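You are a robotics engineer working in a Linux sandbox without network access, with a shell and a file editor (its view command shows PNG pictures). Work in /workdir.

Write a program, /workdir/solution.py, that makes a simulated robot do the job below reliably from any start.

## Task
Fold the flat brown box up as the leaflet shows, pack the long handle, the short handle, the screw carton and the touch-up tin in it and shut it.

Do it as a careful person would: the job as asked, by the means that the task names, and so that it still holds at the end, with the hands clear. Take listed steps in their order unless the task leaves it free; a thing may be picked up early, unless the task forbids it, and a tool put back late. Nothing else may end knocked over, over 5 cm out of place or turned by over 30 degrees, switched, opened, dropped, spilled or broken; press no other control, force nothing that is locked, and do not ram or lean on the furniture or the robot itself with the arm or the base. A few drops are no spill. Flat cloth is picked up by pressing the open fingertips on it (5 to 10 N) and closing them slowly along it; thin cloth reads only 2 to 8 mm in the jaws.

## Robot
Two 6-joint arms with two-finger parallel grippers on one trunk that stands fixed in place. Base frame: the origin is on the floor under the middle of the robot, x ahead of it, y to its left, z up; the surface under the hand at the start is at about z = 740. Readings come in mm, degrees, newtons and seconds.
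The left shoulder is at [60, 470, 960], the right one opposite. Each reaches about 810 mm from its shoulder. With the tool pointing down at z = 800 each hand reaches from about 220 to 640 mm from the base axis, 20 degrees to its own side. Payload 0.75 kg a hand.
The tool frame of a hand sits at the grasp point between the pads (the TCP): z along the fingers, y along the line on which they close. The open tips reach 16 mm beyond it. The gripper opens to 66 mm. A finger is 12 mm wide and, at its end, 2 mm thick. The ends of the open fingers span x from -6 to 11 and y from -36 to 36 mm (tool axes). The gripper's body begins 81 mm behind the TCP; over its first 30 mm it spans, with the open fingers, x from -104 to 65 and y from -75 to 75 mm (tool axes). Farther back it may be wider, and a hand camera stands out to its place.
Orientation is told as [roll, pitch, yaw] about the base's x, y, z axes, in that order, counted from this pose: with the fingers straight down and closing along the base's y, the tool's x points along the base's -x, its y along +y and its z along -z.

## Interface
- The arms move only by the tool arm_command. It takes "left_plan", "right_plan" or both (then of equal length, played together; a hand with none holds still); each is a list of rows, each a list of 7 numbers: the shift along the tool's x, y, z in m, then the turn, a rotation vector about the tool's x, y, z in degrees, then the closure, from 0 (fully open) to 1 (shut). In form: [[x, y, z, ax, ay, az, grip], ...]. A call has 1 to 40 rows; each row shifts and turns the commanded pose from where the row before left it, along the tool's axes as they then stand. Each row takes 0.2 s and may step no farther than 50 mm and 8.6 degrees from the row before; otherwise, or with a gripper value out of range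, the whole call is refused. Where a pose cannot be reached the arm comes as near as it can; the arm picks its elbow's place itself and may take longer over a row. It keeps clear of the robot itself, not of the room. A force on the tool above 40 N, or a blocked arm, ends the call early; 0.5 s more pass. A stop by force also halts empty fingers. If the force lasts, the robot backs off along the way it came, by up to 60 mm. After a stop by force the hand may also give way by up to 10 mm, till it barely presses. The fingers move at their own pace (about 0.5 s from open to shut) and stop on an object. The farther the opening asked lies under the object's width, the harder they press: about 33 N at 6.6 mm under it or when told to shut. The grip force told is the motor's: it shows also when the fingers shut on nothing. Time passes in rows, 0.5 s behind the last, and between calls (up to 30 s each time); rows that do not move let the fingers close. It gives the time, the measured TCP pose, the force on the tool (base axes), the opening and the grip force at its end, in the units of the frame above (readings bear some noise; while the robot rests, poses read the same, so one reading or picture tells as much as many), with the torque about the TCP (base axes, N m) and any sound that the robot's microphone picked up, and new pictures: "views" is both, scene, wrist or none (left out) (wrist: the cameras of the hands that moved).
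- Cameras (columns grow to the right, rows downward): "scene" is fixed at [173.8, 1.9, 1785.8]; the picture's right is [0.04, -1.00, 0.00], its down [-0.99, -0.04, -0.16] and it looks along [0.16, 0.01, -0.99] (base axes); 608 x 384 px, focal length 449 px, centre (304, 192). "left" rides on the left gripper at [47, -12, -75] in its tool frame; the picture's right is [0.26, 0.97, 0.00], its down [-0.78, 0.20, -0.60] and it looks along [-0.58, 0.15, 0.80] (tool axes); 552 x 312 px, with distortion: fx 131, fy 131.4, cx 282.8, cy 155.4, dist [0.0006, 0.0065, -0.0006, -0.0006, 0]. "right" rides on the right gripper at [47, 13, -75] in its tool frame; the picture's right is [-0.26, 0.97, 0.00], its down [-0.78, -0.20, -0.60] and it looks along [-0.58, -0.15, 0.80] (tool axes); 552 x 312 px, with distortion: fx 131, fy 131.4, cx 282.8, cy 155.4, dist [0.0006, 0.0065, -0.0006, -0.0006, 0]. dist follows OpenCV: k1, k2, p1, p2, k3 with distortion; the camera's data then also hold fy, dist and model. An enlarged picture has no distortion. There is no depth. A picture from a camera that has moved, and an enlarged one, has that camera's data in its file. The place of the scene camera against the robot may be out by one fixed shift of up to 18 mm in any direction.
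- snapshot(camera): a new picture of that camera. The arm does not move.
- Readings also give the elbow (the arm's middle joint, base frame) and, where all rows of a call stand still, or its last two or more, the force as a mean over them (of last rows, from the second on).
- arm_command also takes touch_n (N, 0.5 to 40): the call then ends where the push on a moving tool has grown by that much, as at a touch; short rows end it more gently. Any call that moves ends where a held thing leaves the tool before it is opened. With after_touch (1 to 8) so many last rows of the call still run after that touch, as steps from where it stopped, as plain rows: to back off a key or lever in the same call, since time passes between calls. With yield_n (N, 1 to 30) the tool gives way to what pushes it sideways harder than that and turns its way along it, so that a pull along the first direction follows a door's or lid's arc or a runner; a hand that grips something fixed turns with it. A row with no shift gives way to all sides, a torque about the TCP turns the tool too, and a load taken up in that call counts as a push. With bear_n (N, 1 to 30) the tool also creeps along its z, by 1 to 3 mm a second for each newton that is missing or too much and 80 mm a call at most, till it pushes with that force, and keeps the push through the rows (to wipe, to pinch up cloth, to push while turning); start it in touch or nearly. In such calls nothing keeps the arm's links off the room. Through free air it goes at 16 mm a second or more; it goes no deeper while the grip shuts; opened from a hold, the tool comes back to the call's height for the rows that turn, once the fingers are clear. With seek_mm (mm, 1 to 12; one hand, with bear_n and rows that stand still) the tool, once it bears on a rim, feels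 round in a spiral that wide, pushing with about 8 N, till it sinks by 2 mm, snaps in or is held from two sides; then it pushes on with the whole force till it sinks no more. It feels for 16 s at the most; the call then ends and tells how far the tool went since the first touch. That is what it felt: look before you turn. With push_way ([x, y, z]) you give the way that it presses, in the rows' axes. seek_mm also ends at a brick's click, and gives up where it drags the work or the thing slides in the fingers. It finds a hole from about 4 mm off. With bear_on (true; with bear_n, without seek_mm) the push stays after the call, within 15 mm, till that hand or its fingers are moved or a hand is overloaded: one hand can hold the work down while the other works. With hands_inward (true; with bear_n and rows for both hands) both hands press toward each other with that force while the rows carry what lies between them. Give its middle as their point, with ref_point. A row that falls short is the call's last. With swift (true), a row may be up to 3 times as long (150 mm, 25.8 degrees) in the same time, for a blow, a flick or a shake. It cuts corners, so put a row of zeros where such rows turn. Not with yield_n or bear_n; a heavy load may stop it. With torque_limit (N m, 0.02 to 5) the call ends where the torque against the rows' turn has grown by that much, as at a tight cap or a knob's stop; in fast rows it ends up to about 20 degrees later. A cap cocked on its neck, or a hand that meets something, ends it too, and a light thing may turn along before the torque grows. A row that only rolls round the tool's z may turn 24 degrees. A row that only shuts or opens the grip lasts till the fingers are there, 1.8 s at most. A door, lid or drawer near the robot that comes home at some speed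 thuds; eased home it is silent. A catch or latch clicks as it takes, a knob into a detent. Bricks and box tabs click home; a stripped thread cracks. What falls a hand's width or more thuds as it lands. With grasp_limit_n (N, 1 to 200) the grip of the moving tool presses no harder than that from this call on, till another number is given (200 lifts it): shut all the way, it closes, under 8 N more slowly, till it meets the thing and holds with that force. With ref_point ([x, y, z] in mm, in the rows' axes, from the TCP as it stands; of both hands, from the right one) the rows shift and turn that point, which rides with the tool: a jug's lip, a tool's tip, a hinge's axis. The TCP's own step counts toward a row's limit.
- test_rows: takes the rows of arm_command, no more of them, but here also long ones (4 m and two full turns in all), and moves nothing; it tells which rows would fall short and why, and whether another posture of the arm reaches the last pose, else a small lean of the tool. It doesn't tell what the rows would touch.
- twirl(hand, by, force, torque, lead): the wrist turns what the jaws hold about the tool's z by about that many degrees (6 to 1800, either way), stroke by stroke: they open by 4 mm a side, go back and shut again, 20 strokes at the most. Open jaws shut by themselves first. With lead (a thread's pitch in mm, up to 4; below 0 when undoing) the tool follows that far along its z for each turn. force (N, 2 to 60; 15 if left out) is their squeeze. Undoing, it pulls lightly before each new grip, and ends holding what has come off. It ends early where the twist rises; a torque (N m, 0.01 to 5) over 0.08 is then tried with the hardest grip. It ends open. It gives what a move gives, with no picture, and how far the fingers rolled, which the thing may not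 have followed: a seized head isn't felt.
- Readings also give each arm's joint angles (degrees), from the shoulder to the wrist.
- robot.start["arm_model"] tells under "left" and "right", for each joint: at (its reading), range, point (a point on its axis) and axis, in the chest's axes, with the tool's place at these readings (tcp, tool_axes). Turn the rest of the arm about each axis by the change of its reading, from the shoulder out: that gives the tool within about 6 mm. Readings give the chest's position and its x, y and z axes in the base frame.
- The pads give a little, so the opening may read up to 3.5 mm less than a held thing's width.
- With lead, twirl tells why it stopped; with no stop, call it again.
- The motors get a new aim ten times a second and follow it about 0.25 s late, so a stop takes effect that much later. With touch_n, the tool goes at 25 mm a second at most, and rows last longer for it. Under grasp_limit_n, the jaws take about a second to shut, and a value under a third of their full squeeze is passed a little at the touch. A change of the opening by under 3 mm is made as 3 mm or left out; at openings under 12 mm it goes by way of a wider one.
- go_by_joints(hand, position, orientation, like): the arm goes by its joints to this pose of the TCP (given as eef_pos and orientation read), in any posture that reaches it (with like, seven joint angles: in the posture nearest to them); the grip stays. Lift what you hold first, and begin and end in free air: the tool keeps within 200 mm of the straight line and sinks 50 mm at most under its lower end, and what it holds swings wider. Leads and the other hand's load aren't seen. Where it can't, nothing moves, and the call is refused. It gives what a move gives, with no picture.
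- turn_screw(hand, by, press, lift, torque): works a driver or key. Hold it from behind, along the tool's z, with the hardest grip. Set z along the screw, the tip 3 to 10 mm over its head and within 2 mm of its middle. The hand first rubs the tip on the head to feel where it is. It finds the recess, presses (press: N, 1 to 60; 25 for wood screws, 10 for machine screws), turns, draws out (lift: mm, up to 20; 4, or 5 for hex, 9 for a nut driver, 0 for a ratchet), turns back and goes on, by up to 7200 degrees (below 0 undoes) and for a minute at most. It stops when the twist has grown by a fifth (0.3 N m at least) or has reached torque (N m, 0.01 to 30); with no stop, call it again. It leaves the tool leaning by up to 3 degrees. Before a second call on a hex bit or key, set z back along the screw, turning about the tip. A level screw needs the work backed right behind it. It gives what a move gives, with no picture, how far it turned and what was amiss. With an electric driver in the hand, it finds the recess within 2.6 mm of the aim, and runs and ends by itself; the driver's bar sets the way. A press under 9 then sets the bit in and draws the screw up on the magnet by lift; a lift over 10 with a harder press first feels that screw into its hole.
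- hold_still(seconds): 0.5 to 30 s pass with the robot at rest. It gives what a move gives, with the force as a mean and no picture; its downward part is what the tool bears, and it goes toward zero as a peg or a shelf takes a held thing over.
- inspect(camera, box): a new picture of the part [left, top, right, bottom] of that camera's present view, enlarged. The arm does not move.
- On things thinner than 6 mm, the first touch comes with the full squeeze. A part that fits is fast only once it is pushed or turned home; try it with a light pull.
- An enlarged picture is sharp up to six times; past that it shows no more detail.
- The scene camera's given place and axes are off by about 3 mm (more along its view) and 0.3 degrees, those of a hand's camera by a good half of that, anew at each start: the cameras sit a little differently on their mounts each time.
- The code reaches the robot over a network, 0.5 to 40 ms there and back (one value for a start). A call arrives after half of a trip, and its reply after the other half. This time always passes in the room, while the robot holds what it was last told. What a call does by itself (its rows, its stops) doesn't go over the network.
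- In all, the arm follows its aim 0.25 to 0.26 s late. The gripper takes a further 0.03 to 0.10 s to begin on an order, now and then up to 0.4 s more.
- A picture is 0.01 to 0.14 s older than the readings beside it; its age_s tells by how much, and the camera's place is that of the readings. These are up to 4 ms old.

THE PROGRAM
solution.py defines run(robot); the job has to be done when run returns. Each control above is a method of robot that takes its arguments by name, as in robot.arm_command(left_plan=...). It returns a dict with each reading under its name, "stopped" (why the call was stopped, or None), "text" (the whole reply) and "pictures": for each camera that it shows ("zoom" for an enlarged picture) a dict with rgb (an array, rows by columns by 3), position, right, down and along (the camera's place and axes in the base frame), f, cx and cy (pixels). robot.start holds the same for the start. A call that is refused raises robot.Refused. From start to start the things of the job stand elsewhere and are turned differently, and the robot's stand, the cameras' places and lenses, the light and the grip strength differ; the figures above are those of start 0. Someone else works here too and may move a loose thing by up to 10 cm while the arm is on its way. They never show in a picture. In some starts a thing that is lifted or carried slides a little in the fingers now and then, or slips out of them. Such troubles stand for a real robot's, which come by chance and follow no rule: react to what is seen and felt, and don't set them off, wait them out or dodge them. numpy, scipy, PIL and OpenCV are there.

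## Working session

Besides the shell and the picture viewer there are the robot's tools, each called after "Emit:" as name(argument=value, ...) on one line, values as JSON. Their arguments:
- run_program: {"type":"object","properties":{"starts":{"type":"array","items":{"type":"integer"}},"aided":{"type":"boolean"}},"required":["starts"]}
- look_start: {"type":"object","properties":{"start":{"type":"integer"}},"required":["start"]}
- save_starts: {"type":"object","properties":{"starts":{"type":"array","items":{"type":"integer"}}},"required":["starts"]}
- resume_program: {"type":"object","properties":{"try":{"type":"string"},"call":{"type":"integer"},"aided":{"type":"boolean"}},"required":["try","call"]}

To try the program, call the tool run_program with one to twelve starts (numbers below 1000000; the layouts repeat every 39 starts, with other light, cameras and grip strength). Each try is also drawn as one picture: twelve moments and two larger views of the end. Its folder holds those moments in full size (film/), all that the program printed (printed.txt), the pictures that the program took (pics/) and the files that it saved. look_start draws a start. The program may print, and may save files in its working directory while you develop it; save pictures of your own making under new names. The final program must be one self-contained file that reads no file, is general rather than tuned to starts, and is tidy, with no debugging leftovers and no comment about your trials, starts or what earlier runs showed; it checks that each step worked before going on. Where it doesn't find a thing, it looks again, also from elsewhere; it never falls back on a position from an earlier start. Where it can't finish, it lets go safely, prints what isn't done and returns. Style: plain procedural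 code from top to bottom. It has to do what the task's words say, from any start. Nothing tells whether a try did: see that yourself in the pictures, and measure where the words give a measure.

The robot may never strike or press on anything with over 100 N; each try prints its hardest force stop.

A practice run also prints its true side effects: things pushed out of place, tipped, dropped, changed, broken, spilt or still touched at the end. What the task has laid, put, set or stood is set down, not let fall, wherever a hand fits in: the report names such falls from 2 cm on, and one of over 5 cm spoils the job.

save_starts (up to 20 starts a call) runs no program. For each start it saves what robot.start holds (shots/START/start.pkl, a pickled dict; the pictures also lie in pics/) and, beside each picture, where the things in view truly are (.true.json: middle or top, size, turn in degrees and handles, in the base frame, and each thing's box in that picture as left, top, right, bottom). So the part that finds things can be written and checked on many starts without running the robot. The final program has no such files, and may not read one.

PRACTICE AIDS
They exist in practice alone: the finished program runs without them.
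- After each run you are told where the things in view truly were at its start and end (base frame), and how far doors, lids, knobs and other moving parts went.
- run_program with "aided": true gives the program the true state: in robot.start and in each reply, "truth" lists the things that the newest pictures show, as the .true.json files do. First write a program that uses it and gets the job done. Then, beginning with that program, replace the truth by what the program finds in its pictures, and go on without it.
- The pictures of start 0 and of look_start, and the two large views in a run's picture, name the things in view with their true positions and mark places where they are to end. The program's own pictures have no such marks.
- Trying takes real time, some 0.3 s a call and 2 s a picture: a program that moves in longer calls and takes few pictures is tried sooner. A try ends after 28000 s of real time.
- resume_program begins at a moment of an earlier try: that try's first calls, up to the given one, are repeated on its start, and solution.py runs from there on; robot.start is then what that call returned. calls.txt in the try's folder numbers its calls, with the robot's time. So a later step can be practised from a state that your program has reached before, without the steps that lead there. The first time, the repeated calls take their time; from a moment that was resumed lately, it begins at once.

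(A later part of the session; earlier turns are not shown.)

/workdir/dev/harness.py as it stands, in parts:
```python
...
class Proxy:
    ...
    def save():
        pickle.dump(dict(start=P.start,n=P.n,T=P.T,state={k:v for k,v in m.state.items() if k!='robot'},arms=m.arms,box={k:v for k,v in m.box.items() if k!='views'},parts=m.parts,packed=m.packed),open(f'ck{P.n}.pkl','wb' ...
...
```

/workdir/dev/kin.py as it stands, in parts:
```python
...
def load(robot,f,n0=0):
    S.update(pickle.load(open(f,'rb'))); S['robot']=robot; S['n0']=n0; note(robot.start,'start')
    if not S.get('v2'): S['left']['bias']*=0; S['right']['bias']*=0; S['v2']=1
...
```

Emit:
run_program(starts=[205,206,207,208,209,210], aided=true)

```text
start 205: the program ran to its end; ended at 1637 s after 716 calls; force stops 0; side effects: none; picture: runs/094_start205/film.png
truly, at the start (base frame, mm): flat brown box middle [279.0, 131.0, 741.0], turned -20.0 degrees; long handle middle [227.0, -133.0, 748.0], turned 15.0 degrees; flat brown box inside top [280.0, 132.0, 743.0], turned -20.0 degrees; short handle middle [375.0, -159.0, 748.0], turned 99.0 degrees; screw carton middle [520.0, -169.0, 750.0], turned -21.0 degrees; touch-up tin middle [371.0, -315.0, 751.0], turned 135.0 degrees; flat brown box right side middle [397.0, 87.0, 741.0], turned to 0.0 degrees (shut 90.0, open 0.0); flat brown box right front ear middle [356.0, -23.0, 741.0], turned to -0.0 degrees (shut 90.0, open 0.0); flat brown box front wall middle [239.0, 22.0, 741.0], turned to -0.0 degrees (shut 90.0, open 0.0); flat brown box wall top middle [229.0, -4.0, 741.0], turned to -0.0 degrees (shut 90.0, open 0.0); flat brown box right back ear middle [437.0, 195.0, 741.0], turned to 0.0 degrees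 (shut 90.0, open 0.0); flat brown box back wall middle [319.0, 239.0, 741.0], turned to -0.0 degrees (shut 90.0, open 0.0); flat brown box inner wall middle [220.0, -29.0, 741.0], turned to 0.0 degrees (shut 90.0, open 0.0); packed carton middle [715.0, -352.0, 890.0], turned -95.0 degrees; flat brown box left side middle [161.0, 174.0, 741.0], turned to 0.0 degrees (shut 90.0, open 0.0); leaflet middle [622.0, 131.0, 873.0], turned -89.0 degrees
truly, at the end (base frame, mm): flat brown box middle [384.0, -55.0, 741.0], turned 0.0 degrees; flat brown box inside top [384.0, -53.0, 743.0], turned 0.0 degrees; flat brown box wall top middle [384.0, -143.0, 790.0], turned to 84.9 degrees (shut 90.0, open 0.0); flat brown box lid flap middle [384.0, -135.0, 770.0], turned to 87.9 degrees (shut 90.0, open 0.0); flat brown box front wall middle [384.0, -146.0, 766.0], turned to 89.4 degrees (shut 90.0, open 0.0); flat brown box inner wall middle [384.0, -139.0, 767.0], turned to 94.2 degrees (shut 90.0, open 0.0); flat brown box lid middle [384.0, -48.0, 790.0], turned to 91.8 degrees (shut 90.0, open 0.0); flat brown box right lid wing middle [478.0, -51.0, 771.0], turned to 97.8 degrees (shut 90.0, open 0.0); flat brown box left lid wing middle [288.0, -52.0, 771.0], turned to 92.6 degrees (shut 90.0, open 0.0); flat brown box right side middle [485.0, -54.0, 766.0], turned to 89.6 degrees (shut 90.0, open 0.0); flat brown box left side middle [283.0, -55.0, 766.0], turned to 91.5 degrees (shut 90.0, open 0.0); flat brown box back wall middle [383.0, 38.0, 766.0], turned to 88.0 degrees (shut 90.0, open 0.0); leaflet middle [627.0, 130.0, 873.0], turned -89.0 degrees; flat brown box right back ear middle [458.0, 32.0, 766.0], turned to 94.5 degrees (shut 90.0, open 0.0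); flat brown box left back ear middle [309.0, 30.0, 765.0], turned to 96.4 degrees (shut 90.0, open 0.0); packed carton middle [715.0, -352.0, 890.0], turned -95.0 degrees
truly, parts that move: flat brown box right side turns from 90 (shut) to 0 (open) degrees: 0 at the start, 0 to 144.6 on the way, 89.6 at the end; flat brown box right front ear turns from 90 (shut) to 0 (open) degrees: -0 at the start, -17.8 to 148.1 on the way, 89.6 at the end; flat brown box front wall turns from 90 (shut) to 0 (open) degrees: -0 at the start, -0 to 90.6 on the way, 89.4 at the end; flat brown box wall top turns from 90 (shut) to 0 (open) degrees: -0 at the start, -0 to 98.7 on the way, 84.9 at the end; flat brown box right back ear turns from 90 (shut) to 0 (open) degrees: 0 at the start, -18.1 to 172 on the way, 94.5 at the end; flat brown box back wall turns from 90 (shut) to 0 (open) degrees: -0 at the start, -2.6 to 90.7 on the way, 88 at the end; flat brown box inner wall turns from 90 (shut) to 0 (open) degrees: 0 at the start, 0 to 109.2 on the way, 94.2 at the end; flat brown box left side turns from 90 (shut) to 0 (open) degrees: 0 at the start, 0 to 148.2 on the way, 91.5 at the end

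start 206: the program ran to its end; ended at 1334 s after 558 calls; force stops 0; side effects: touch up was dropped, not set down; touch-up tin was let fall 7 cm into its place; picture: runs/094_start206/film.png
truly, at the start (base frame, mm): flat brown box middle [447.0, 151.0, 741.0], turned -12.0 degrees; long handle middle [404.0, -164.0, 748.0], turned -57.0 degrees; flat brown box inside top [447.0, 152.0, 743.0], turned -12.0 degrees; short handle middle [523.0, -286.0, 748.0], turned -79.0 degrees; screw carton middle [547.0, -118.0, 750.0], turned -30.0 degrees; touch-up tin middle [406.0, -336.0, 751.0], turned -86.0 degrees; flat brown box left front ear middle [300.0, 62.0, 741.0], turned to -0.0 degrees (shut 90.0, open 0.0); flat brown box front wall middle [423.0, 37.0, 741.0], turned to -0.0 degrees (shut 90.0, open 0.0); flat brown box wall top middle [417.0, 11.0, 741.0], turned to -0.0 degrees (shut 90.0, open 0.0); flat brown box inner wall middle [411.0, -16.0, 741.0], turned to 0.0 degrees (shut 90.0, open 0.0); flat brown box left side middle [324.0, 177.0, 741.0], turned to 0.0 degrees (shut 90.0, open 0.0); flat brown box right front ear middle [545.0, 9.0, 741.0], turned to -0.0 degrees (shut 90.0, open 0.0); flat brown box left back ear middle [349.0, 290.0, 741.0], turned to 0.0 degrees (shut 90.0, open 0.0); flat brown box right side middle [570.0, 124.0, 741.0], turned to 0.0 degrees (shut 90.0, open 0.0); flat brown box back wall middle [471.0, 264.0, 741.0], turned to -0.0 degrees (shut 90.0, open 0.0); packed carton middle [765.0, -352.0, 890.0], turned -95.0 degrees
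truly, at the end (base frame, mm): flat brown box middle [401.0, -55.0, 741.0], turned -3.0 degrees; long handle middle [404.0, -2.0, 751.0], turned -4.0 degrees; flat brown box inside top [401.0, -53.0, 743.0], turned -3.0 degrees; flat brown box wall top middle [396.0, -143.0, 790.0], turned to 87.8 degrees (shut 90.0, open 0.0); flat brown box front wall middle [395.0, -146.0, 766.0], turned to 89.4 degrees (shut 90.0, open 0.0); flat brown box lid flap middle [396.0, -135.0, 770.0], turned to 87.8 degrees (shut 90.0, open 0.0); flat brown box inner wall middle [396.0, -139.0, 766.0], turned to 91.3 degrees (shut 90.0, open 0.0); flat brown box lid middle [401.0, -48.0, 790.0], turned to 92.0 degrees (shut 90.0, open 0.0); flat brown box right lid wing middle [495.0, -56.0, 771.0], turned to 98.0 degrees (shut 90.0, open 0.0); flat brown box right side middle [502.0, -60.0, 766.0], turned to 89.6 degrees (shut 90.0, open 0.0); flat brown box left lid wing middle [305.0, -46.0, 771.0], turned to 93.1 degrees (shut 90.0, open 0.0); flat brown box left side middle [300.0, -49.0, 766.0], turned to 91.4 degrees (shut 90.0, open 0.0); flat brown box back wall middle [406.0, 38.0, 766.0], turned to 88.0 degrees (shut 90.0, open 0.0); flat brown box left back ear middle [331.0, 35.0, 765.0], turned to 96.1 degrees (shut 90.0, open 0.0); flat brown box right back ear middle [480.0, 27.0, 766.0], turned to 94.7 degrees (shut 90.0, open 0.0); leaflet middle [719.0, 88.0, 873.0], turned -98.0 degrees
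truly, parts that move: flat brown box left front ear turns from 90 (shut) to 0 (open) degrees: -0 at the start, -27.4 to 156.7 on the way, 89.6 at the end; flat brown box front wall turns from 90 (shut) to 0 (open) degrees: -0 at the start, -0 to 90.6 on the way, 89.4 at the end; flat brown box wall top turns from 90 (shut) to 0 (open) degrees: -0 at the start, -0 to 97 on the way, 87.8 at the end; flat brown box inner wall turns from 90 (shut) to 0 (open) degrees: 0 at the start, 0 to 109.2 on the way, 91.3 at the end; flat brown box left side turns from 90 (shut) to 0 (open) degrees: 0 at the start, 0 to 148.3 on the way, 91.4 at the end; flat brown box right front ear turns from 90 (shut) to 0 (open) degrees: -0 at the start, -19.8 to 145.9 on the way, 89.6 at the end; flat brown box left back ear turns from 90 (shut) to 0 (open) degrees: 0 at the start, -27.7 to 172 on the way, 96.1 at the end; flat brown box right side turns from 90 (shut) to 0 (open) degrees: 0 at the start, 0 to 145.4 on the way, 89.6 at the end

start 207: the program ran to its end; ended at 1808 s after 644 calls; force stops 0; side effects: short handle was dropped, not set down; screw carton was dropped, not set down; touch up was dropped, not set down; short handle was let fall 6 cm into its place; screw carton was let fall 5 cm into its place; touch-up tin was let fall 7 cm into its place; picture: runs/094_start207/film.png
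truly, at the start (base frame, mm): flat brown box middle [357.0, 78.0, 741.0], turned 32.0 degrees; long handle middle [277.0, -213.0, 748.0], turned -4.0 degrees; flat brown box inside top [356.0, 80.0, 743.0], turned 32.0 degrees; short handle middle [391.0, -339.0, 748.0], turned -123.0 degrees; screw carton middle [396.0, -239.0, 750.0], turned -4.0 degrees; touch-up tin middle [445.0, -438.0, 751.0], turned 127.0 degrees; flat brown box left side middle [250.0, 11.0, 741.0], turned to 0.0 degrees (shut 90.0, open 0.0); flat brown box left front ear middle [313.0, -88.0, 741.0], turned to -0.0 degrees (shut 90.0, open 0.0); flat brown box front wall middle [418.0, -20.0, 741.0], turned to -0.0 degrees (shut 90.0, open 0.0); flat brown box left back ear middle [189.0, 109.0, 741.0], turned to 0.0 degrees (shut 90.0, open 0.0); flat brown box wall top middle [433.0, -43.0, 741.0], turned to -0.0 degrees (shut 90.0, open 0.0); flat brown box inner wall middle [447.0, -66.0, 741.0], turned to -0.0 degrees (shut 90.0, open 0.0); flat brown box back wall middle [295.0, 176.0, 741.0], turned to -0.0 degrees (shut 90.0, open 0.0); flat brown box right side middle [463.0, 145.0, 741.0], turned to 0.0 degrees (shut 90.0, open 0.0); flat brown box right front ear middle [526.0, 45.0, 741.0], turned to -0.0 degrees (shut 90.0, open 0.0); flat brown box left lid wing middle [137.0, 211.0, 741.0], turned to 0.0 degrees (shut 90.0, open 0.0)
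truly, at the end (base frame, mm): flat brown box middle [405.0, -34.0, 741.0], turned 0.0 degrees; long handle middle [404.0, 11.0, 751.0], turned -1.0 degrees; flat brown box inside top [405.0, -32.0, 743.0], turned 0.0 degrees; short handle middle [374.0, -93.0, 763.0], turned 1.0 degrees; screw carton middle [378.0, -92.0, 780.0], turned 0.0 degrees; touch-up tin middle [458.0, -59.0, 754.0], turned 121.0 degrees; flat brown box lid flap middle [407.0, 286.0, 760.0], turned to 67.2 degrees (shut 90.0, open 0.0); flat brown box right lid wing middle [501.0, 195.0, 760.0], turned to 98.3 degrees (shut 90.0, open 0.0); flat brown box lid middle [406.0, 192.0, 742.0], turned to -0.0 degrees (shut 90.0, open 0.0); flat brown box left lid wing middle [311.0, 196.0, 760.0], turned to 95.4 degrees (shut 90.0, open 0.0); packed carton middle [765.0, -402.0, 890.0], turned -95.0 degrees; flat brown box back wall middle [406.0, 82.0, 742.0], turned to 0.0 degrees (shut 90.0, open 0.0); flat brown box right back ear middle [480.0, 51.0, 766.0], turned to 95.5 degrees (shut 90.0, open 0.0); flat brown box left back ear middle [331.0, 52.0, 765.0], turned to 95.4 degrees (shut 90.0, open 0.0); flat brown box wall top middle [404.0, -122.0, 790.0], turned to 88.0 degrees (shut 90.0, open 0.0); flat brown box right front ear middle [477.0, -123.0, 766.0], turned to 89.6 degrees (shut 90.0, open 0.0)
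truly, parts that move: flat brown box left side turns from 90 (shut) to 0 (open) degrees: 0 at the start, 0 to 148.8 on the way, 91.4 at the end; flat brown box left front ear turns from 90 (shut) to 0 (open) degrees: -0 at the start, -28.4 to 156.5 on the way, 89.6 at the end; flat brown box front wall turns from 90 (shut) to 0 (open) degrees: -0 at the start, -0 to 90.6 on the way, 89.4 at the end; flat brown box left back ear turns from 90 (shut) to 0 (open) degrees: 0 at the start, -28.7 to 172 on the way, 95.4 at the end; flat brown box wall top turns from 90 (shut) to 0 (open) degrees: -0 at the start, -0 to 97.1 on the way, 88 at the end; flat brown box inner wall turns from 90 (shut) to 0 (open) degrees: -0 at the start, -0 to 108.5 on the way, 91.2 at the end; flat brown box back wall turns from 90 (shut) to 0 (open) degrees: -0 at the start, -6.9 to 16.2 on the way, 0 at the end; flat brown box right side turns from 90 (shut) to 0 (open) degrees: 0 at the start, 0 to 144.7 on the way, 89 at the end

start 208: the program ran to its end; ended at 1370 s after 602 calls; force stops 0; side effects: short handle was dropped, not set down; screw carton was dropped, not set down; touch up was dropped, not set down; short handle was let fall 7 cm into its place; screw carton was let fall 5 cm into its place; touch-up tin was let fall 6 cm into its place; picture: runs/094_start208/film.png
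truly, at the start (base frame, mm): flat brown box middle [319.0, 203.0, 741.0], turned 32.0 degrees; long handle middle [278.0, -63.0, 748.0], turned 15.0 degrees; flat brown box inside top [319.0, 205.0, 743.0], turned 32.0 degrees; short handle middle [230.0, -184.0, 748.0], turned 162.0 degrees; screw carton middle [414.0, -130.0, 750.0], turned 3.0 degrees; touch-up tin middle [430.0, -223.0, 751.0], turned 43.0 degrees; flat brown box front wall middle [381.0, 105.0, 741.0], turned to -0.0 degrees (shut 90.0, open 0.0); flat brown box wall top middle [395.0, 82.0, 741.0], turned to -0.0 degrees (shut 90.0, open 0.0); flat brown box right side middle [426.0, 270.0, 741.0], turned to 0.0 degrees (shut 90.0, open 0.0); flat brown box right front ear middle [488.0, 170.0, 741.0], turned to -0.0 degrees (shut 90.0, open 0.0); flat brown box inner wall middle [410.0, 59.0, 741.0], turned to -0.0 degrees (shut 90.0, open 0.0); flat brown box left front ear middle [275.0, 37.0, 741.0], turned to -0.0 degrees (shut 90.0, open 0.0); flat brown box left side middle [213.0, 137.0, 741.0], turned to 0.0 degrees (shut 90.0, open 0.0); flat brown box back wall middle [258.0, 301.0, 741.0], turned to -0.0 degrees (shut 90.0, open 0.0); flat brown box right back ear middle [365.0, 367.0, 741.0], turned to 0.0 degrees (shut 90.0, open 0.0); leaflet middle [706.0, 142.0, 873.0], turned -88.0 degrees
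truly, at the end (base frame, mm): flat brown box middle [403.0, -58.0, 741.0], turned -5.0 degrees; long handle middle [410.0, -7.0, 751.0], turned 176.0 degrees; flat brown box inside top [403.0, -56.0, 743.0], turned -5.0 degrees; short handle middle [376.0, -55.0, 751.0], turned -4.0 degrees; screw carton middle [380.0, -114.0, 753.0], turned -178.0 degrees; touch-up tin middle [457.0, -134.0, 760.0], turned 0.0 degrees; flat brown box lid flap middle [414.0, 71.0, 956.0], turned to 57.4 degrees (shut 90.0, open 0.0); flat brown box lid middle [414.0, 79.0, 858.0], turned to 46.3 degrees (shut 90.0, open 0.0); flat brown box wall top middle [396.0, -146.0, 790.0], turned to 84.3 degrees (shut 90.0, open 0.0); flat brown box left lid wing middle [318.0, 68.0, 863.0], turned to 94.2 degrees (shut 90.0, open 0.0); flat brown box front wall middle [396.0, -150.0, 766.0], turned to 89.4 degrees (shut 90.0, open 0.0); flat brown box inner wall middle [397.0, -142.0, 767.0], turned to 94.8 degrees (shut 90.0, open 0.0); flat brown box right lid wing middle [507.0, 53.0, 863.0], turned to 97.6 degrees (shut 90.0, open 0.0); flat brown box back wall middle [412.0, 52.0, 757.0], turned to 38.5 degrees (shut 90.0, open 0.0); packed carton middle [715.0, -252.0, 890.0], turned -95.0 degrees; flat brown box left back ear middle [337.0, 34.0, 765.0], turned to 93.7 degrees (shut 90.0, open 0.0)
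truly, parts that move: flat brown box front wall turns from 90 (shut) to 0 (open) degrees: -0 at the start, -0 to 90.6 on the way, 89.4 at the end; flat brown box wall top turns from 90 (shut) to 0 (open) degrees: -0 at the start, -0 to 90.8 on the way, 84.3 at the end; flat brown box right side turns from 90 (shut) to 0 (open) degrees: 0 at the start, 0 to 145 on the way, 91.6 at the end; flat brown box right front ear turns from 90 (shut) to 0 (open) degrees: -0 at the start, -19 to 152.6 on the way, 89.6 at the end; flat brown box inner wall turns from 90 (shut) to 0 (open) degrees: -0 at the start, -0 to 110.1 on the way, 94.8 at the end; flat brown box left front ear turns from 90 (shut) to 0 (open) degrees: -0 at the start, -28.5 to 156.9 on the way, 89.6 at the end; flat brown box left side turns from 90 (shut) to 0 (open) degrees: 0 at the start, 0 to 148.8 on the way, 91.6 at the end; flat brown box back wall turns from 90 (shut) to 0 (open) degrees: -0 at the start, -4.5 to 90.7 on the way, 38.5 at the end

start 209: the program ran to its end; ended at 1371 s after 522 calls; force stops 0; side effects: short handle was dropped, not set down; screw carton was dropped, not set down; touch up was dropped, not set down; short handle was let fall 6 cm into its place; screw carton was let fall 7 cm into its place; touch-up tin was let fall 7 cm into its place; picture: runs/094_start209/film.png
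truly, at the start (base frame, mm): flat brown box middle [427.0, 132.0, 741.0], turned 13.0 degrees; long handle middle [391.0, -121.0, 748.0], turned -158.0 degrees; flat brown box inside top [427.0, 134.0, 743.0], turned 13.0 degrees; short handle middle [552.0, -302.0, 748.0], turned 86.0 degrees; screw carton middle [518.0, -125.0, 750.0], turned 33.0 degrees; touch-up tin middle [609.0, -47.0, 751.0], turned -70.0 degrees; flat brown box left side middle [305.0, 103.0, 741.0], turned to 0.0 degrees (shut 90.0, open 0.0); flat brown box left front ear middle [332.0, -11.0, 741.0], turned to -0.0 degrees (shut 90.0, open 0.0); flat brown box left back ear middle [279.0, 215.0, 741.0], turned to 0.0 degrees (shut 90.0, open 0.0); flat brown box front wall middle [454.0, 20.0, 741.0], turned to -0.0 degrees (shut 90.0, open 0.0); flat brown box wall top middle [461.0, -7.0, 741.0], turned to -0.0 degrees (shut 90.0, open 0.0); flat brown box back wall middle [401.0, 245.0, 741.0], turned to -0.0 degrees (shut 90.0, open 0.0); flat brown box inner wall middle [467.0, -33.0, 741.0], turned to -0.0 degrees (shut 90.0, open 0.0); flat brown box left lid wing middle [262.0, 329.0, 741.0], turned to 0.0 degrees (shut 90.0, open 0.0); flat brown box right side middle [550.0, 162.0, 741.0], turned to 0.0 degrees (shut 90.0, open 0.0); flat brown box lid middle [375.0, 353.0, 741.0], turned to 0.0 degrees (shut 90.0, open 0.0)
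truly, at the end (base frame, mm): flat brown box middle [415.0, -63.0, 741.0], turned -2.0 degrees; long handle middle [416.0, -12.0, 751.0], turned 179.0 degrees; flat brown box inside top [415.0, -61.0, 743.0], turned -2.0 degrees; touch-up tin middle [470.0, -237.0, 751.0], turned 167.0 degrees; flat brown box wall top middle [412.0, -151.0, 790.0], turned to 84.7 degrees (shut 90.0, open 0.0); flat brown box front wall middle [412.0, -155.0, 766.0], turned to 89.4 degrees (shut 90.0, open 0.0); flat brown box lid flap middle [412.0, -143.0, 770.0], turned to 87.8 degrees (shut 90.0, open 0.0); flat brown box inner wall middle [412.0, -148.0, 767.0], turned to 94.4 degrees (shut 90.0, open 0.0); flat brown box right front ear middle [484.0, -154.0, 766.0], turned to 89.6 degrees (shut 90.0, open 0.0); flat brown box lid middle [415.0, -56.0, 790.0], turned to 92.0 degrees (shut 90.0, open 0.0); flat brown box left lid wing middle [319.0, -56.0, 771.0], turned to 93.5 degrees (shut 90.0, open 0.0); flat brown box right lid wing middle [509.0, -63.0, 771.0], turned to 98.3 degrees (shut 90.0, open 0.0); flat brown box left side middle [314.0, -59.0, 766.0], turned to 91.2 degrees (shut 90.0, open 0.0); flat brown box right side middle [517.0, -67.0, 766.0], turned to 89.5 degrees (shut 90.0, open 0.0); flat brown box back wall middle [418.0, 29.0, 766.0], turned to 88.0 degrees (shut 90.0, open 0.0); flat brown box left back ear middle [344.0, 25.0, 765.0], turned to 95.9 degrees (shut 90.0, open 0.0)
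truly, parts that move: flat brown box left side turns from 90 (shut) to 0 (open) degrees: 0 at the start, 0 to 147.3 on the way, 91.2 at the end; flat brown box left front ear turns from 90 (shut) to 0 (open) degrees: -0 at the start, -25.2 to 158.3 on the way, 89.6 at the end; flat brown box left back ear turns from 90 (shut) to 0 (open) degrees: 0 at the start, -25.5 to 172 on the way, 95.9 at the end; flat brown box front wall turns from 90 (shut) to 0 (open) degrees: -0 at the start, -0 to 90.6 on the way, 89.4 at the end; flat brown box wall top turns from 90 (shut) to 0 (open) degrees: -0 at the start, -0 to 90.8 on the way, 84.7 at the end; flat brown box back wall turns from 90 (shut) to 0 (open) degrees: -0 at the start, -7 to 90.7 on the way, 88 at the end; flat brown box inner wall turns from 90 (shut) to 0 (open) degrees: -0 at the start, -0 to 110.8 on the way, 94.4 at the end; flat brown box left lid wing turns from 90 (shut) to 0 (open) degrees: 0 at the start, 0 to 172 on the way, 93.5 at the end

start 210: the program ran to its end; ended at 820 s after 329 calls; force stops 0; side effects: long handle was dropped, not set down; long handle was let fall 8 cm into its place; picture: runs/094_start210/film.png
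truly, at the start (base frame, mm): flat brown box middle [307.0, 169.0, 741.0], turned 1.0 degrees; long handle middle [398.0, -191.0, 748.0], turned -33.0 degrees; flat brown box inside top [307.0, 171.0, 743.0], turned 1.0 degrees; short handle middle [254.0, -271.0, 748.0], turned -153.0 degrees; screw carton middle [509.0, -343.0, 750.0], turned 12.0 degrees; touch-up tin middle [358.0, -287.0, 751.0], turned 38.0 degrees; flat brown box wall top middle [310.0, 26.0, 741.0], turned to -0.0 degrees (shut 90.0, open 0.0); flat brown box front wall middle [309.0, 53.0, 741.0], turned to -0.0 degrees (shut 90.0, open 0.0); flat brown box inner wall middle [310.0, -1.0, 741.0], turned to 0.0 degrees (shut 90.0, open 0.0); flat brown box left front ear middle [184.0, 49.0, 741.0], turned to -0.0 degrees (shut 90.0, open 0.0); flat brown box right front ear middle [435.0, 54.0, 741.0], turned to -0.0 degrees (shut 90.0, open 0.0); flat brown box left side middle [182.0, 167.0, 741.0], turned to 0.0 degrees (shut 90.0, open 0.0); flat brown box right side middle [433.0, 171.0, 741.0], turned to 0.0 degrees (shut 90.0, open 0.0); flat brown box back wall middle [305.0, 285.0, 741.0], turned to -0.0 degrees (shut 90.0, open 0.0); flat brown box left back ear middle [180.0, 282.0, 741.0], turned to 0.0 degrees (shut 90.0, open 0.0); packed carton middle [715.0, -352.0, 890.0], turned -95.0 degrees
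truly, at the end (base frame, mm): flat brown box middle [405.0, -52.0, 741.0], turned -5.0 degrees; long handle middle [396.0, -177.0, 748.0], turned -180.0 degrees; flat brown box inside top [406.0, -50.0, 743.0], turned -5.0 degrees; short handle middle [254.0, -271.0, 748.0], turned -153.0 degrees; screw carton middle [509.0, -343.0, 750.0], turned 12.0 degrees; touch-up tin middle [358.0, -287.0, 751.0], turned 38.0 degrees; flat brown box lid flap middle [436.0, 267.0, 763.0], turned to 67.4 degrees (shut 90.0, open 0.0); flat brown box wall top middle [397.0, -140.0, 790.0], turned to 86.3 degrees (shut 90.0, open 0.0); flat brown box front wall middle [397.0, -143.0, 766.0], turned to 89.4 degrees (shut 90.0, open 0.0); packed carton middle [715.0, -352.0, 890.0], turned -95.0 degrees; flat brown box inner wall middle [397.0, -136.0, 766.0], turned to 92.9 degrees (shut 90.0, open 0.0); flat brown box left lid wing middle [332.0, 185.0, 762.0], turned to 95.7 degrees (shut 90.0, open 0.0); flat brown box lid middle [427.0, 173.0, 744.0], turned to -0.9 degrees (shut 90.0, open 0.0); flat brown box right lid wing middle [521.0, 167.0, 762.0], turned to 98.2 degrees (shut 90.0, open 0.0); packed carton middle [715.0, -360.0, 790.0], turned -86.0 degrees; flat brown box right side middle [507.0, -62.0, 766.0], turned to 89.1 degrees (shut 90.0, open 0.0)
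truly, parts that move: flat brown box wall top turns from 90 (shut) to 0 (open) degrees: -0 at the start, -0 to 86.3 on the way, 86.3 at the end; flat brown box front wall turns from 90 (shut) to 0 (open) degrees: -0 at the start, -0 to 90.6 on the way, 89.4 at the end; flat brown box inner wall turns from 90 (shut) to 0 (open) degrees: 0 at the start, 0 to 111.4 on the way, 92.9 at the end; flat brown box left front ear turns from 90 (shut) to 0 (open) degrees: -0 at the start, -26 to 153.2 on the way, 89.6 at the end; flat brown box right front ear turns from 90 (shut) to 0 (open) degrees: -0 at the start, -21.5 to 153.3 on the way, 89.6 at the end; flat brown box left side turns from 90 (shut) to 0 (open) degrees: 0 at the start, 0 to 147.7 on the way, 91.6 at the end; flat brown box right side turns from 90 (shut) to 0 (open) degrees: 0 at the start, 0 to 146.1 on the way, 89.1 at the end; flat brown box back wall turns from 90 (shut) to 0 (open) degrees: -0 at the start, -0 to 19.8 on the way, 1.4 at the end
```

```bash
cd /workdir; for s in 206 207 208 209 210; do echo "== $s"; awk '/TEST DROP/{f=1} f' runs/094_start$s/out.txt | grep '^#' | grep -v 'glance\|look_at_box' | cut -c1-210 | uniq | head -42; done
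```

```text
== 206
#! Moving the long handle: TEST DROP at v=-98
# 367 survey 9s long [398 -201]err[-1 9 -179]z748 short[523 -277]err[-0 9 0]z748 screw[470 -291]err[-0 10 1]z750 touch[407 -329]err[1 7 0]z751 edge183
# 371 look_at_part 2s long [398 -205]err[-1 5 -180]z748
# 391 look_at_part 2s short[522 -279]err[-1 7 1]z748
#! Moving the short handle: TEST DROP at v=-76
# 412 survey 9s short[362 -101]err[-4 4 -179]z751 screw[469 -292]err[-1 9 1]z750 touch[407 -328]err[1 8 0]z751 edge183
# 416 look_at_part 3s short[360 -102]err[-6 3 -179]z751
# 427 look_at_part 3s short[398 -231]err[-2 5 -180]z748
# 448 look_at_part 2s screw[468 -296]err[-2 5 0]z750
#! Moving the screw carton: TEST DROP at v=-93
# 469 survey 6s screw[360 -182]err[-10 -35 -2]z831 touch[407 -328]err[1 8 0]z751 edge184
# 473 look_at_part 2s screw[359 -184]err[-11 -38 -1]z831
# 493 look_at_part 0s touch[408 -332]err[2 4 0]z751
#! Moving the touch-up tin: TEST DROP at v=-67
# 518 survey 4s touch None edge180
# 529 survey 4s touch None edge180
#! The touch-up tin went into the box, but is not seen in its proper place.
#! The box is folded, packed and shut.
== 207
#! Moving the long handle: TEST DROP at v=-84
# 321 survey 9s long [406 -172]err[2 2 -179]z748 short[392 -338]err[1 2 0]z748 screw[396 -237]err[0 2 1]z750 touch[447 -436]err[2 2 0]z751 edge186
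# 325 look_at_part 2s long [405 -173]err[1 1 180]z748
# 345 look_at_part 3s short[390 -337]err[-1 2 0]z748
#! Moving the short handle: TEST DROP at v=-68
# 370 survey 24s short None screw[396 -238]err[0 1 -1]z750 touch[446 -436]err[1 2 0]z751 edge186
# 374 look_at_part 2s screw[396 -238]err[-0 1 0]z750
#! Moving the screw carton: TEST DROP at v=-61
# 399 survey 30s short None screw None touch[446 -436]err[2 2 0]z751 edge186
#! Moving the screw carton: the screw carton was not found
# 414 survey 31s short None screw None touch[446 -436]err[1 2 0]z751 edge186
#! Moving the screw carton: the screw carton was not found
# 429 survey 31s short None screw None touch[446 -436]err[2 2 0]z751 edge186
#! Moving the screw carton: the screw carton was not found
# 444 survey 30s short None screw None touch[446 -436]err[2 2 0]z751 edge186
# 448 look_at_part 0s touch[445 -437]err[-0 1 0]z751
#! Moving the touch-up tin: TEST DROP at v=-55
# 473 survey 32s short None screw None touch[460 -89]err[1 1 0]z754 edge186
# 477 look_at_part 0s touch[459 -88]err[0 2 0]z754
# 502 survey 30s short None screw None edge186
#! Moving the screw carton: the screw carton was not found
# 517 survey 29s short None screw None edge186
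#! Moving the screw carton: the screw carton was not found
# 532 survey 29s short None screw None edge186
#! Moving the screw carton: the screw carton was not found
# 547 survey 30s short None screw None edge186
#! Moving the screw carton: the screw carton was not found
# 562 survey 33s short None screw None edge186
# 573 survey 32s short None screw None edge186
#! Moving the screw carton: the screw carton was not found
# 588 survey 33s short None screw None edge186
#! Moving the screw carton: the screw carton was not found
# 603 survey 32s short None screw None edge186
#! Moving the screw carton: the screw carton was not found
# 618 survey 31s short None screw None edge186
#! Moving the screw carton: the screw carton was not found
# 633 survey 30s short None screw None edge186
# 644 survey 28s short None screw None edge186
#! Stopped: could not pack the screw carton. Not done: packing the parts, shutting the lid.
== 208
#! Moving the long handle: TEST DROP at v=-43
# 374 survey 9s long [396 -99]err[-0 2 1]z751 short[480 -352]err[2 4 1]z748 screw[482 -256]err[0 5 0]z750 touch[430 -218]err[-0 5 0]z751 edge180
# 378 look_at_part 2s long [395 -100]err[-2 1 1]z751
# 388 look_at_part 2s long [388 -354]err[1 2 1]z748
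# 408 look_at_part 3s short[480 -352]err[1 3 0]z748
#! Moving the short handle: TEST DROP at v=-47
# 429 survey 6s short[368 -100]err[-0 2 0]z751 screw[482 -256]err[-0 5 -0]z750 touch[430 -217]err[0 6 0]z751 edge181
# 433 look_at_part 3s short[368 -100]err[0 2 1]z751
# 451 look_at_part 2s screw[482 -258]err[0 4 -0]z750
#! Moving the screw carton: TEST DROP at v=-72
# 472 survey 5s screw[378 -91]err[-1 4 -1]z753 touch[430 -218]err[-0 5 0]z751 edge181
# 476 look_at_part 2s screw[378 -91]err[-1 4 1]z753
# 494 look_at_part 0s touch[430 -220]err[0 3 0]z751
#! Moving the touch-up tin: TEST DROP at v=-82
# 519 survey 4s touch None edge179
# 530 survey 4s touch None edge180
#! The touch-up tin went into the box, but is not seen in its proper place.
#! shut_lid: the lid does not go down
#! Stopped: the box was not found again. Not done: shutting the lid.
== 209
#! Moving the long handle: TEST DROP at v=-52
# 365 survey 9s long [417 -108]err[1 3 0]z751 short[556 -296]err[4 6 -1]z748 screw[330 -227]err[6 7 0]z750 touch[344 -296]err[4 7 0]z751 edge280
# 369 look_at_part 2s long [416 -110]err[-0 1 1]z751
# 379 look_at_part 2s long [478 -305]err[3 6 0]z748
# 399 look_at_part 3s short[555 -296]err[3 6 0]z748
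#! Moving the short handle: TEST DROP at v=-87
# 424 survey 24s short None screw[329 -227]err[5 7 4]z750 touch[344 -295]err[4 8 0]z751 edge280
# 428 look_at_part 2s screw[326 -229]err[2 5 0]z750
#! Moving the screw carton: TEST DROP at v=-56
# 453 survey 31s short None screw None touch[344 -297]err[4 6 0]z751 edge280
# 457 look_at_part 0s touch[344 -300]err[2 3 0]z751
#! Moving the touch-up tin: TEST DROP at v=-84
# 482 survey 31s short None screw None touch None edge280
# 493 survey 31s short None screw None touch None edge280
#! The short handle went into the box, but is not seen in its proper place.
#! The screw carton went into the box, but is not seen in its proper place.
#! The touch-up tin went into the box, but is not seen in its proper place.
#! The box is folded, packed and shut.
== 210
#! Moving the long handle: TEST DROP at v=-93
#! Stopped: the box was not found again. Not done: packing the parts, shutting the lid.
```

```bash
cd /workdir; tail -32 runs/094_start208/out.txt | cut -c1-190; tail -22 runs/094_start210/out.txt | grep '^#' | cut -c1-250; python3 - <<'EOF'
import pickle,numpy as np
from PIL import Image
def last(run,kind,idx):
    D=pickle.load(open(f'runs/{run}/data.pkl','rb')); d=[x for x in D if x['kind']==kind][-1]
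    return [Image.fromarray(d['shots'][i][0]['rgb']).resize((552,315)) for i in idx]
rows=[last('094_start210','look_at_box',(0,1,2)),last('094_start209','survey',(0,1,4)),last('094_start208','look_at_box',(0,1,2)),last('094_start206','survey',(0,))+last('094_start208','survey',(0,))+last('094_start207','survey',(0,))]
o=Image.new('RGB',(552*3,315*4))
for j,r in enumerate(rows):
    for i,im in enumerate(r): o.paste(im,(552*i,315*j))
o.save('/tmp/a.png')
EOF
```

```text
555 tuck_flap  L[3 163 174]e[-0 2 -0]F[8 -8 -2]g0 R[4 -62 137]e[1 5 0]F[0 -0 -5]g66 L=67 P=68
556 stand_back  L[-15 332 238]e[-0 2 1]F[9 -3 -1]g66 R[12 -171 236]e[4 2 -2]F[9 3 1]g66 L=48
# 559 look_at_box 2s [399.0 -49.0 -2.3] err[-1.8 35.8 -1.0] T86/79 B87/60 L48/36 P68/93 fW98/109 sure 0.97
560 raise_lid  l[-15 330 239]e[-2 3 1]F[4 -2 0]g66 R[6 -86 36]e[3 2 -2]F[2 1 6]g9/14 B=49 fbe=89 nbe=92
561 raise_lid  L[2 139 205]e[-1 2 -0]F[2 -0 2]g0 r[6 -86 36]e[3 2 -2]F[0 -0 7]g9/14 
562 raise_lid  L[11 38 168]e[8 2 41]F[-7 20 28]g0 R[9 -91 36]e[6 -3 -2]F[0 -5 15]g9/14 fS=91 fW=102 L=61
563 raise_lid  l[12 36 155]e[9 -0 28]F[-1 6 17]g0 R[11 -109 24]e[8 -3 -1]F[-4 -10 6]g0 T=84 L=59 P=53
564 raise_lid  L[9 29 125]e[6 -1 21]F[-3 6 14]g0 r[11 -109 24]e[8 -3 -1]F[-4 -9 6]g0 B=80 fW=104 nW=94
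#! shut_lid: the lid does not go down
565 let_go  L[9 30 120]e[6 -1 17]F[-2 3 9]g0 r[11 -109 24]e[8 -2 -1]F[-4 -10 6]g0 
566 let_go  l[8 30 116]e[5 -1 12]F[0 3 6]g0 R[11 -108 24]e[8 -2 -1]F[-3 -8 4]g0 B=82 L=61
567 let_go  L[7 30 113]e[4 -1 10]F[0 2 6]g0 r[11 -108 24]e[8 -2 -1]F[-3 -8 4]g0 
568 let_go  l[7 30 112]e[4 -1 8]F[0 0 4]g0 R[11 -108 24]e[8 -2 -1]F[-2 -7 4]g0 fW=103
569 let_go  L[4 33 133]e[1 2 -0]F[-1 1 -5]g0 r[11 -107 24]e[8 -1 -1]F[-2 -6 4]g0 B=78 fW=98 L=59
570 let_go  l[3 32 134]e[0 1 1]F[-1 -0 -5]g0 R[6 -106 52]e[3 -0 -3]F[5 2 -6]g0 
571 let_go  L[3 33 163]e[-0 2 -1]F[-1 -1 -4]g0 r[5 -106 52]e[2 -0 -3]F[4 1 -6]g0 
572 let_go  l[3 33 164]e[-0 2 0]F[0 -0 -5]g0 R[6 -104 85]e[3 2 -0]F[-1 -1 -5]g0 
573 let_go  L[2 34 203]e[-1 3 -0]F[-1 0 -4]g0 r[6 -104 85]e[3 3 0]F[0 0 -5]g0 
574 let_go  l[2 33 204]e[-1 3 1]F[-0 -0 -6]g0 R[5 -104 125]e[2 2 -0]F[-1 1 -6]g0 
575 stand_back  L[-12 333 238]e[1 3 0]F[8 -3 0]g66 R[11 -171 239]e[4 2 1]F[-1 1 -4]g66 L=47 P=57
579 stand_back  L[-15 403 238]e[1 2 0]F[9 -0 -0]g66 R[13 -240 237]e[4 3 -1]F[9 1 -2]g66 
583 stand_back  L[-18 473 238]e[1 2 0]F[-7 -2 -2]g66 R[16 -310 237]e[3 3 -1]F[9 1 -0]g66 
# 586 look_at_box 14s [407.0 -26.5 -3.7] err[-0.5 49.6 -0.5] F89/58 T84/78 B78/84 L47/0 P57/104 nfe90/80 ffe90/6 nbe92/94 fbe89/92 fW98/116 sure 0.75
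587 slide_blank  L[-47 239 29]e[-2 2 1]F[2 -1 3]g0 R[-26 -28 28]e[0 2 -0]F[2 2 4]g0 B=37 fbe=94 nbe=94
588 slide_blank  L[-49 241 16]e[-4 4 -4]F[1 -1 12]g0 R[-26 -30 20]e[1 1 -0]F[-0 -2 15]g0 
589 slide_blank  L[-89 209 17]e[-8 1 -3]F[4 -4 -3]g0 R[-43 -55 20]e[1 2 -0]F[6 10 3]g0 
590 slide_blank  L[-80 210 91]e[1 2 1]F[-1 -0 -6]g0 R[-42 -54 90]e[2 3 -0]F[-0 -0 -5]g0 
591 stand_back  L[-0 233 237]e[-0 2 -1]F[-1 -2 -6]g66 R[3 -170 237]e[3 3 -1]F[7 4 -1]g66 
595 stand_back  L[-1 303 238]e[-1 2 -0]F[8 -3 -1]g66 R[4 -240 237]e[4 3 -1]F[8 2 -2]g66 
599 stand_back  L[-1 372 239]e[-1 1 1]F[8 -2 -0]g66 R[4 -310 238]e[4 3 0]F[8 1 -1]g66 
# 602 look_at_box 12s [386.0 -50.0 0.0] err[-17.5 7.9 4.6] F89/58 T84/78 B38/84 L46/0 P57/104 nfe90/80 ffe90/6 fbe94/92 fW98/116 sure 0.34
#! Stopped: the box was not found again. Not done: shutting the lid.
# 303 survey 8s long [399 -228]err[-0 -6 -0]z748 short[253 -276]err[-1 -5 -3]z748 screw[506 -350]err[-2 -7 -0]z750 touch[357 -292]err[-1 -4 0]z751 edge179
# 307 look_at_part 2s long [398 -227]err[-1 -5 0]z748
#! Moving the long handle: TEST DROP at v=-93
# 329 look_at_box 14s [406.5 -58.5 -5.1] err[-1.5 -6.4 -0.3] F89/78 T86/62 nfe90/69 ffe90/71 nbe98/118 sure 0.63
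#! Stopped: the box was not found again. Not done: packing the parts, shutting the lid.
```

View /tmp/a.png

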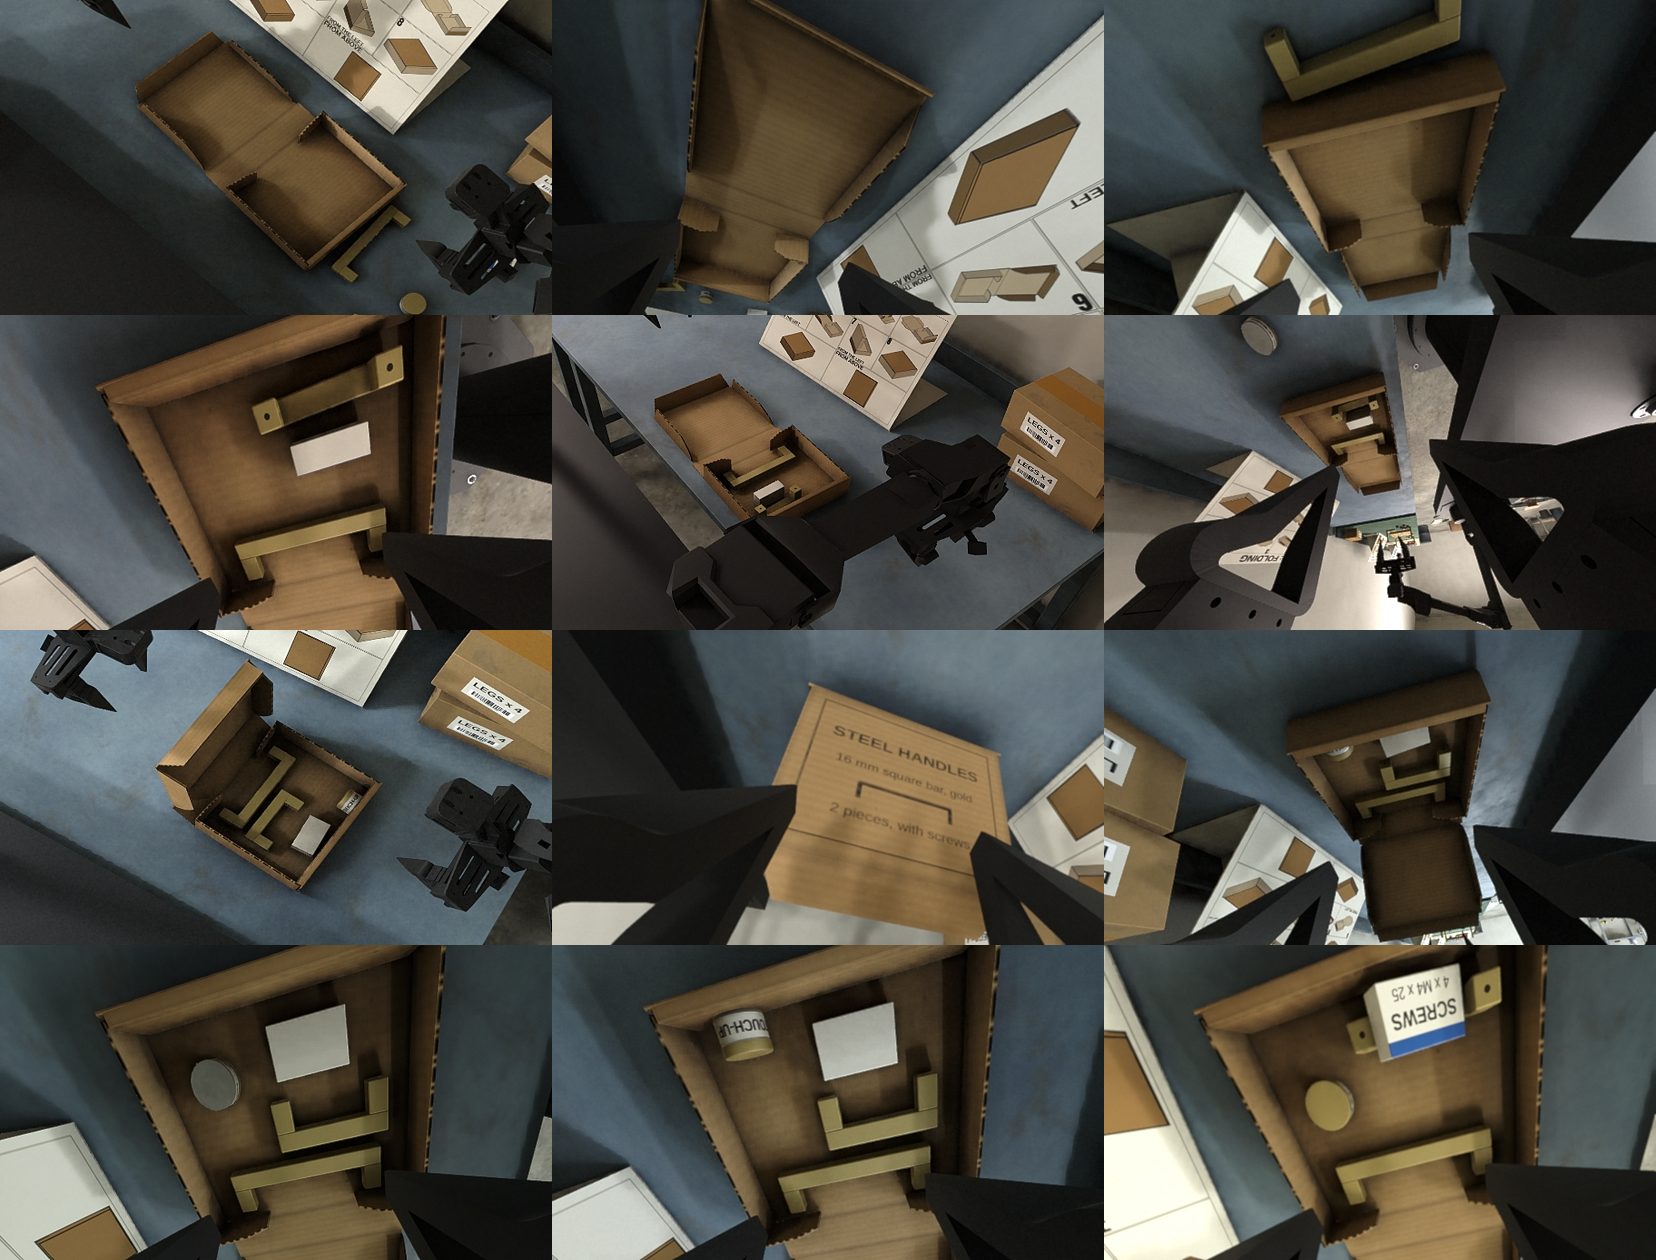

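```bash
cd /workdir; grep -n -A24 'not seen in its proper' runs/094_start208/out.txt | cut -c1-190; echo; grep -A22 '^# 426 survey' runs/092_start200/out.txt | cut -c1-170 | tail -15
```

```text
408:#! The touch-up tin went into the box, but is not seen in its proper place.
409-531 crease_lid  l[-17 332 240]e[-2 1 2]F[-1 0 0]g63 R[4 -86 36]e[1 2 -2]F[-1 -0 6]g9/22 
410-532 crease_lid  L[-96 238 37]e[-3 4 0]F[-1 2 3]g42 r[4 -86 36]e[1 2 -2]F[-1 -1 6]g9/22 
411-533 crease_lid  L[-96 237 37]e[-2 3 -0]F[1 1 2]g2/33 R[4 -86 36]e[1 2 -2]F[3 2 13]g9/22 
412-534 crease_lid  L[-95 109 153]e[-1 2 -4]F[-8 17 -5]g3/17 r[4 -87 35]e[1 1 -3]F[1 1 13]g9/22 L=2 nW=92
413-535 crease_lid  L[-95 109 153]e[-1 2 -4]F[-6 15 -6]g3/17 r[4 -87 35]e[1 1 -3]F[3 1 13]g9/22 
414-536 crease_lid  L[-95 168 157]e[-1 1 0]F[-0 0 -5]g30 r[3 -85 35]e[-0 3 -3]F[1 2 11]g9/22 L=-1
415-537 crease_lid  l[-95 167 158]e[-1 0 2]F[0 -1 -4]g30 R[5 -84 97]e[2 4 -1]F[-0 -0 -5]g44 T=87
416-538 stand_back  L[-16 332 239]e[-1 1 1]F[7 -1 1]g66 R[11 -171 236]e[3 2 -2]F[8 4 -0]g66 
417-# 541 look_at_box 2s [398.5 -52.0 -2.7] err[-2.8 4.8 -0.1] T87/79 B0/22 L-1/0 sure 0.99
418-542 raise_lid  l[-17 331 239]e[-1 2 1]F[6 -2 0]g66 R[4 -86 35]e[1 2 -3]F[-0 -2 6]g9/18 I=94
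419-543 raise_lid  L[3 302 56]e[0 4 1]F[-6 1 5]g0 r[4 -86 35]e[1 2 -3]F[-1 -2 6]g9/18 
420-544 raise_lid  L[2 91 155]e[-1 3 0]F[-7 8 2]g0 R[4 -86 35]e[1 2 -3]F[1 2 14]g9/18 B=91 L=9
421-545 raise_lid  l[3 90 155]e[0 2 0]F[-5 6 1]g0 R[6 -104 24]e[3 2 -1]F[-5 -3 4]g2 
422-546 raise_lid  L[4 34 106]e[1 3 2]F[-5 9 4]g0 r[6 -104 24]e[3 2 -1]F[-3 -2 3]g0 L=57
423-547 tuck_flap  l[4 32 105]e[1 1 2]F[-4 5 2]g0 R[4 -72 120]e[1 3 -1]F[-0 2 5]g66 L=66
424-548 tuck_flap  L[2 103 53]e[-1 2 1]F[-7 7 2]g0 r[4 -73 119]e[1 2 -2]F[0 2 3]g66 
425-549 tuck_flap  l[2 103 53]e[-1 2 0]F[-7 10 2]g0 R[4 -76 109]e[1 3 -0]F[0 1 4]g66 L=71
426-550 tuck_flap  L[1 102 54]e[-2 1 1]F[-6 14 4]g0 R[3 -48 107]e[0 3 3]F[-10 -17 4]g45/4 P=116
427-551 tuck_flap  L[2 103 53]e[-1 2 1]F[0 4 3]g0 R[4 -55 80]e[1 3 1]F[7 3 0]g45/5 B=88 L=83 P=114
428-552 tuck_flap  L[2 102 53]e[-1 1 1]F[2 -3 2]g0 R[4 -59 80]e[1 9 2]F[-7 -2 5]g66 B=91 L=80 P=96
429-553 tuck_flap  L[2 103 53]e[-1 2 0]F[-3 9 1]g0 R[4 -56 83]e[1 12 16]F[-1 1 38]g66 B=88 L=83 P=92
430-554 tuck_flap  L[2 111 49]e[-1 4 -4]F[8 -7 -4]g0 R[4 -61 85]e[1 7 3]F[-1 -0 -3]g66 fbe=93
431-555 tuck_flap  L[3 163 174]e[-0 2 -0]F[8 -8 -2]g0 R[4 -62 137]e[1 5 0]F[0 -0 -5]g66 L=67 P=68
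432-556 stand_back  L[-15 332 238]e[-0 2 1]F[9 -3 -1]g66 R[12 -171 236]e[4 2 -2]F[9 3 1]g66 L=48

434 stand_back  L[-13 332 237]e[-0 1 -1]F[9 -2 1]g66 R[9 -175 235]e[3 -2 -3]F[8 4 -1]g65 
# 437 look_at_box 3s [397.8 -60.5 -2.5] err[1.3 6.6 -0.2] T84/78 B2/22 L-1/0 sure 0.99
438 raise_lid  l[-15 334 238]e[-1 2 0]F[4 -2 -1]g66 R[2 -88 35]e[-1 -0 -3]F[1 2 6]g9/17 
439 raise_lid  L[4 301 54]e[1 2 -1]F[-5 1 4]g0 r[2 -88 35]e[-1 -0 -3]F[0 2 5]g9/17 
440 raise_lid  L[4 91 153]e[1 3 -2]F[-6 7 2]g0 R[3 -88 35]e[-0 -0 -3]F[-3 -3 13]g9/17 B=90 L=8
441 raise_lid  l[4 90 154]e[1 2 -1]F[-4 6 2]g0 R[5 -108 23]e[2 -2 -2]F[-5 -3 4]g0 
442 raise_lid  L[6 33 105]e[3 2 1]F[-7 7 4]g0 r[6 -107 23]e[3 -0 -2]F[-5 -3 3]g0 L=57
443 tuck_flap  l[5 32 104]e[2 1 1]F[-4 5 2]g0 R[4 -75 120]e[1 -0 -1]F[1 2 4]g66 L=67
444 tuck_flap  L[2 103 52]e[-1 2 -1]F[-7 7 2]g0 r[4 -76 118]e[1 -1 -3]F[-0 0 3]g66 
445 tuck_flap  l[2 103 52]e[-1 2 -1]F[-7 7 2]g0 R[4 -79 108]e[1 -0 -1]F[2 3 3]g66 L=72
446 tuck_flap  L[2 100 53]e[-1 -1 0]F[-1 11 2]g0 R[1 -51 105]e[-2 0 0]F[-9 -17 3]g46/4 P=114
447 tuck_flap  L[2 100 52]e[-1 -0 -0]F[-1 8 2]g0 R[2 -58 78]e[-1 1 -0]F[6 0 -0]g46/5 L=82
448 tuck_flap  L[3 101 52]e[-0 0 -1]F[-1 0 2]g0 R[3 -69 74]e[-0 -1 -5]F[-7 -5 2]g66 L=84 P=94
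449 tuck_flap  L[1 100 52]e[-2 -1 -1]F[0 2 2]g0 R[3 -69 62]e[0 -1 -5]F[-1 -2 20]g66 L=92 P=89
450 tuck_flap  L[2 109 47]e[-1 2 -5]F[8 -8 -5]g0 R[3 -67 80]e[0 0 -2]F[-1 -0 -6]g66 B=88 fbe=95
```

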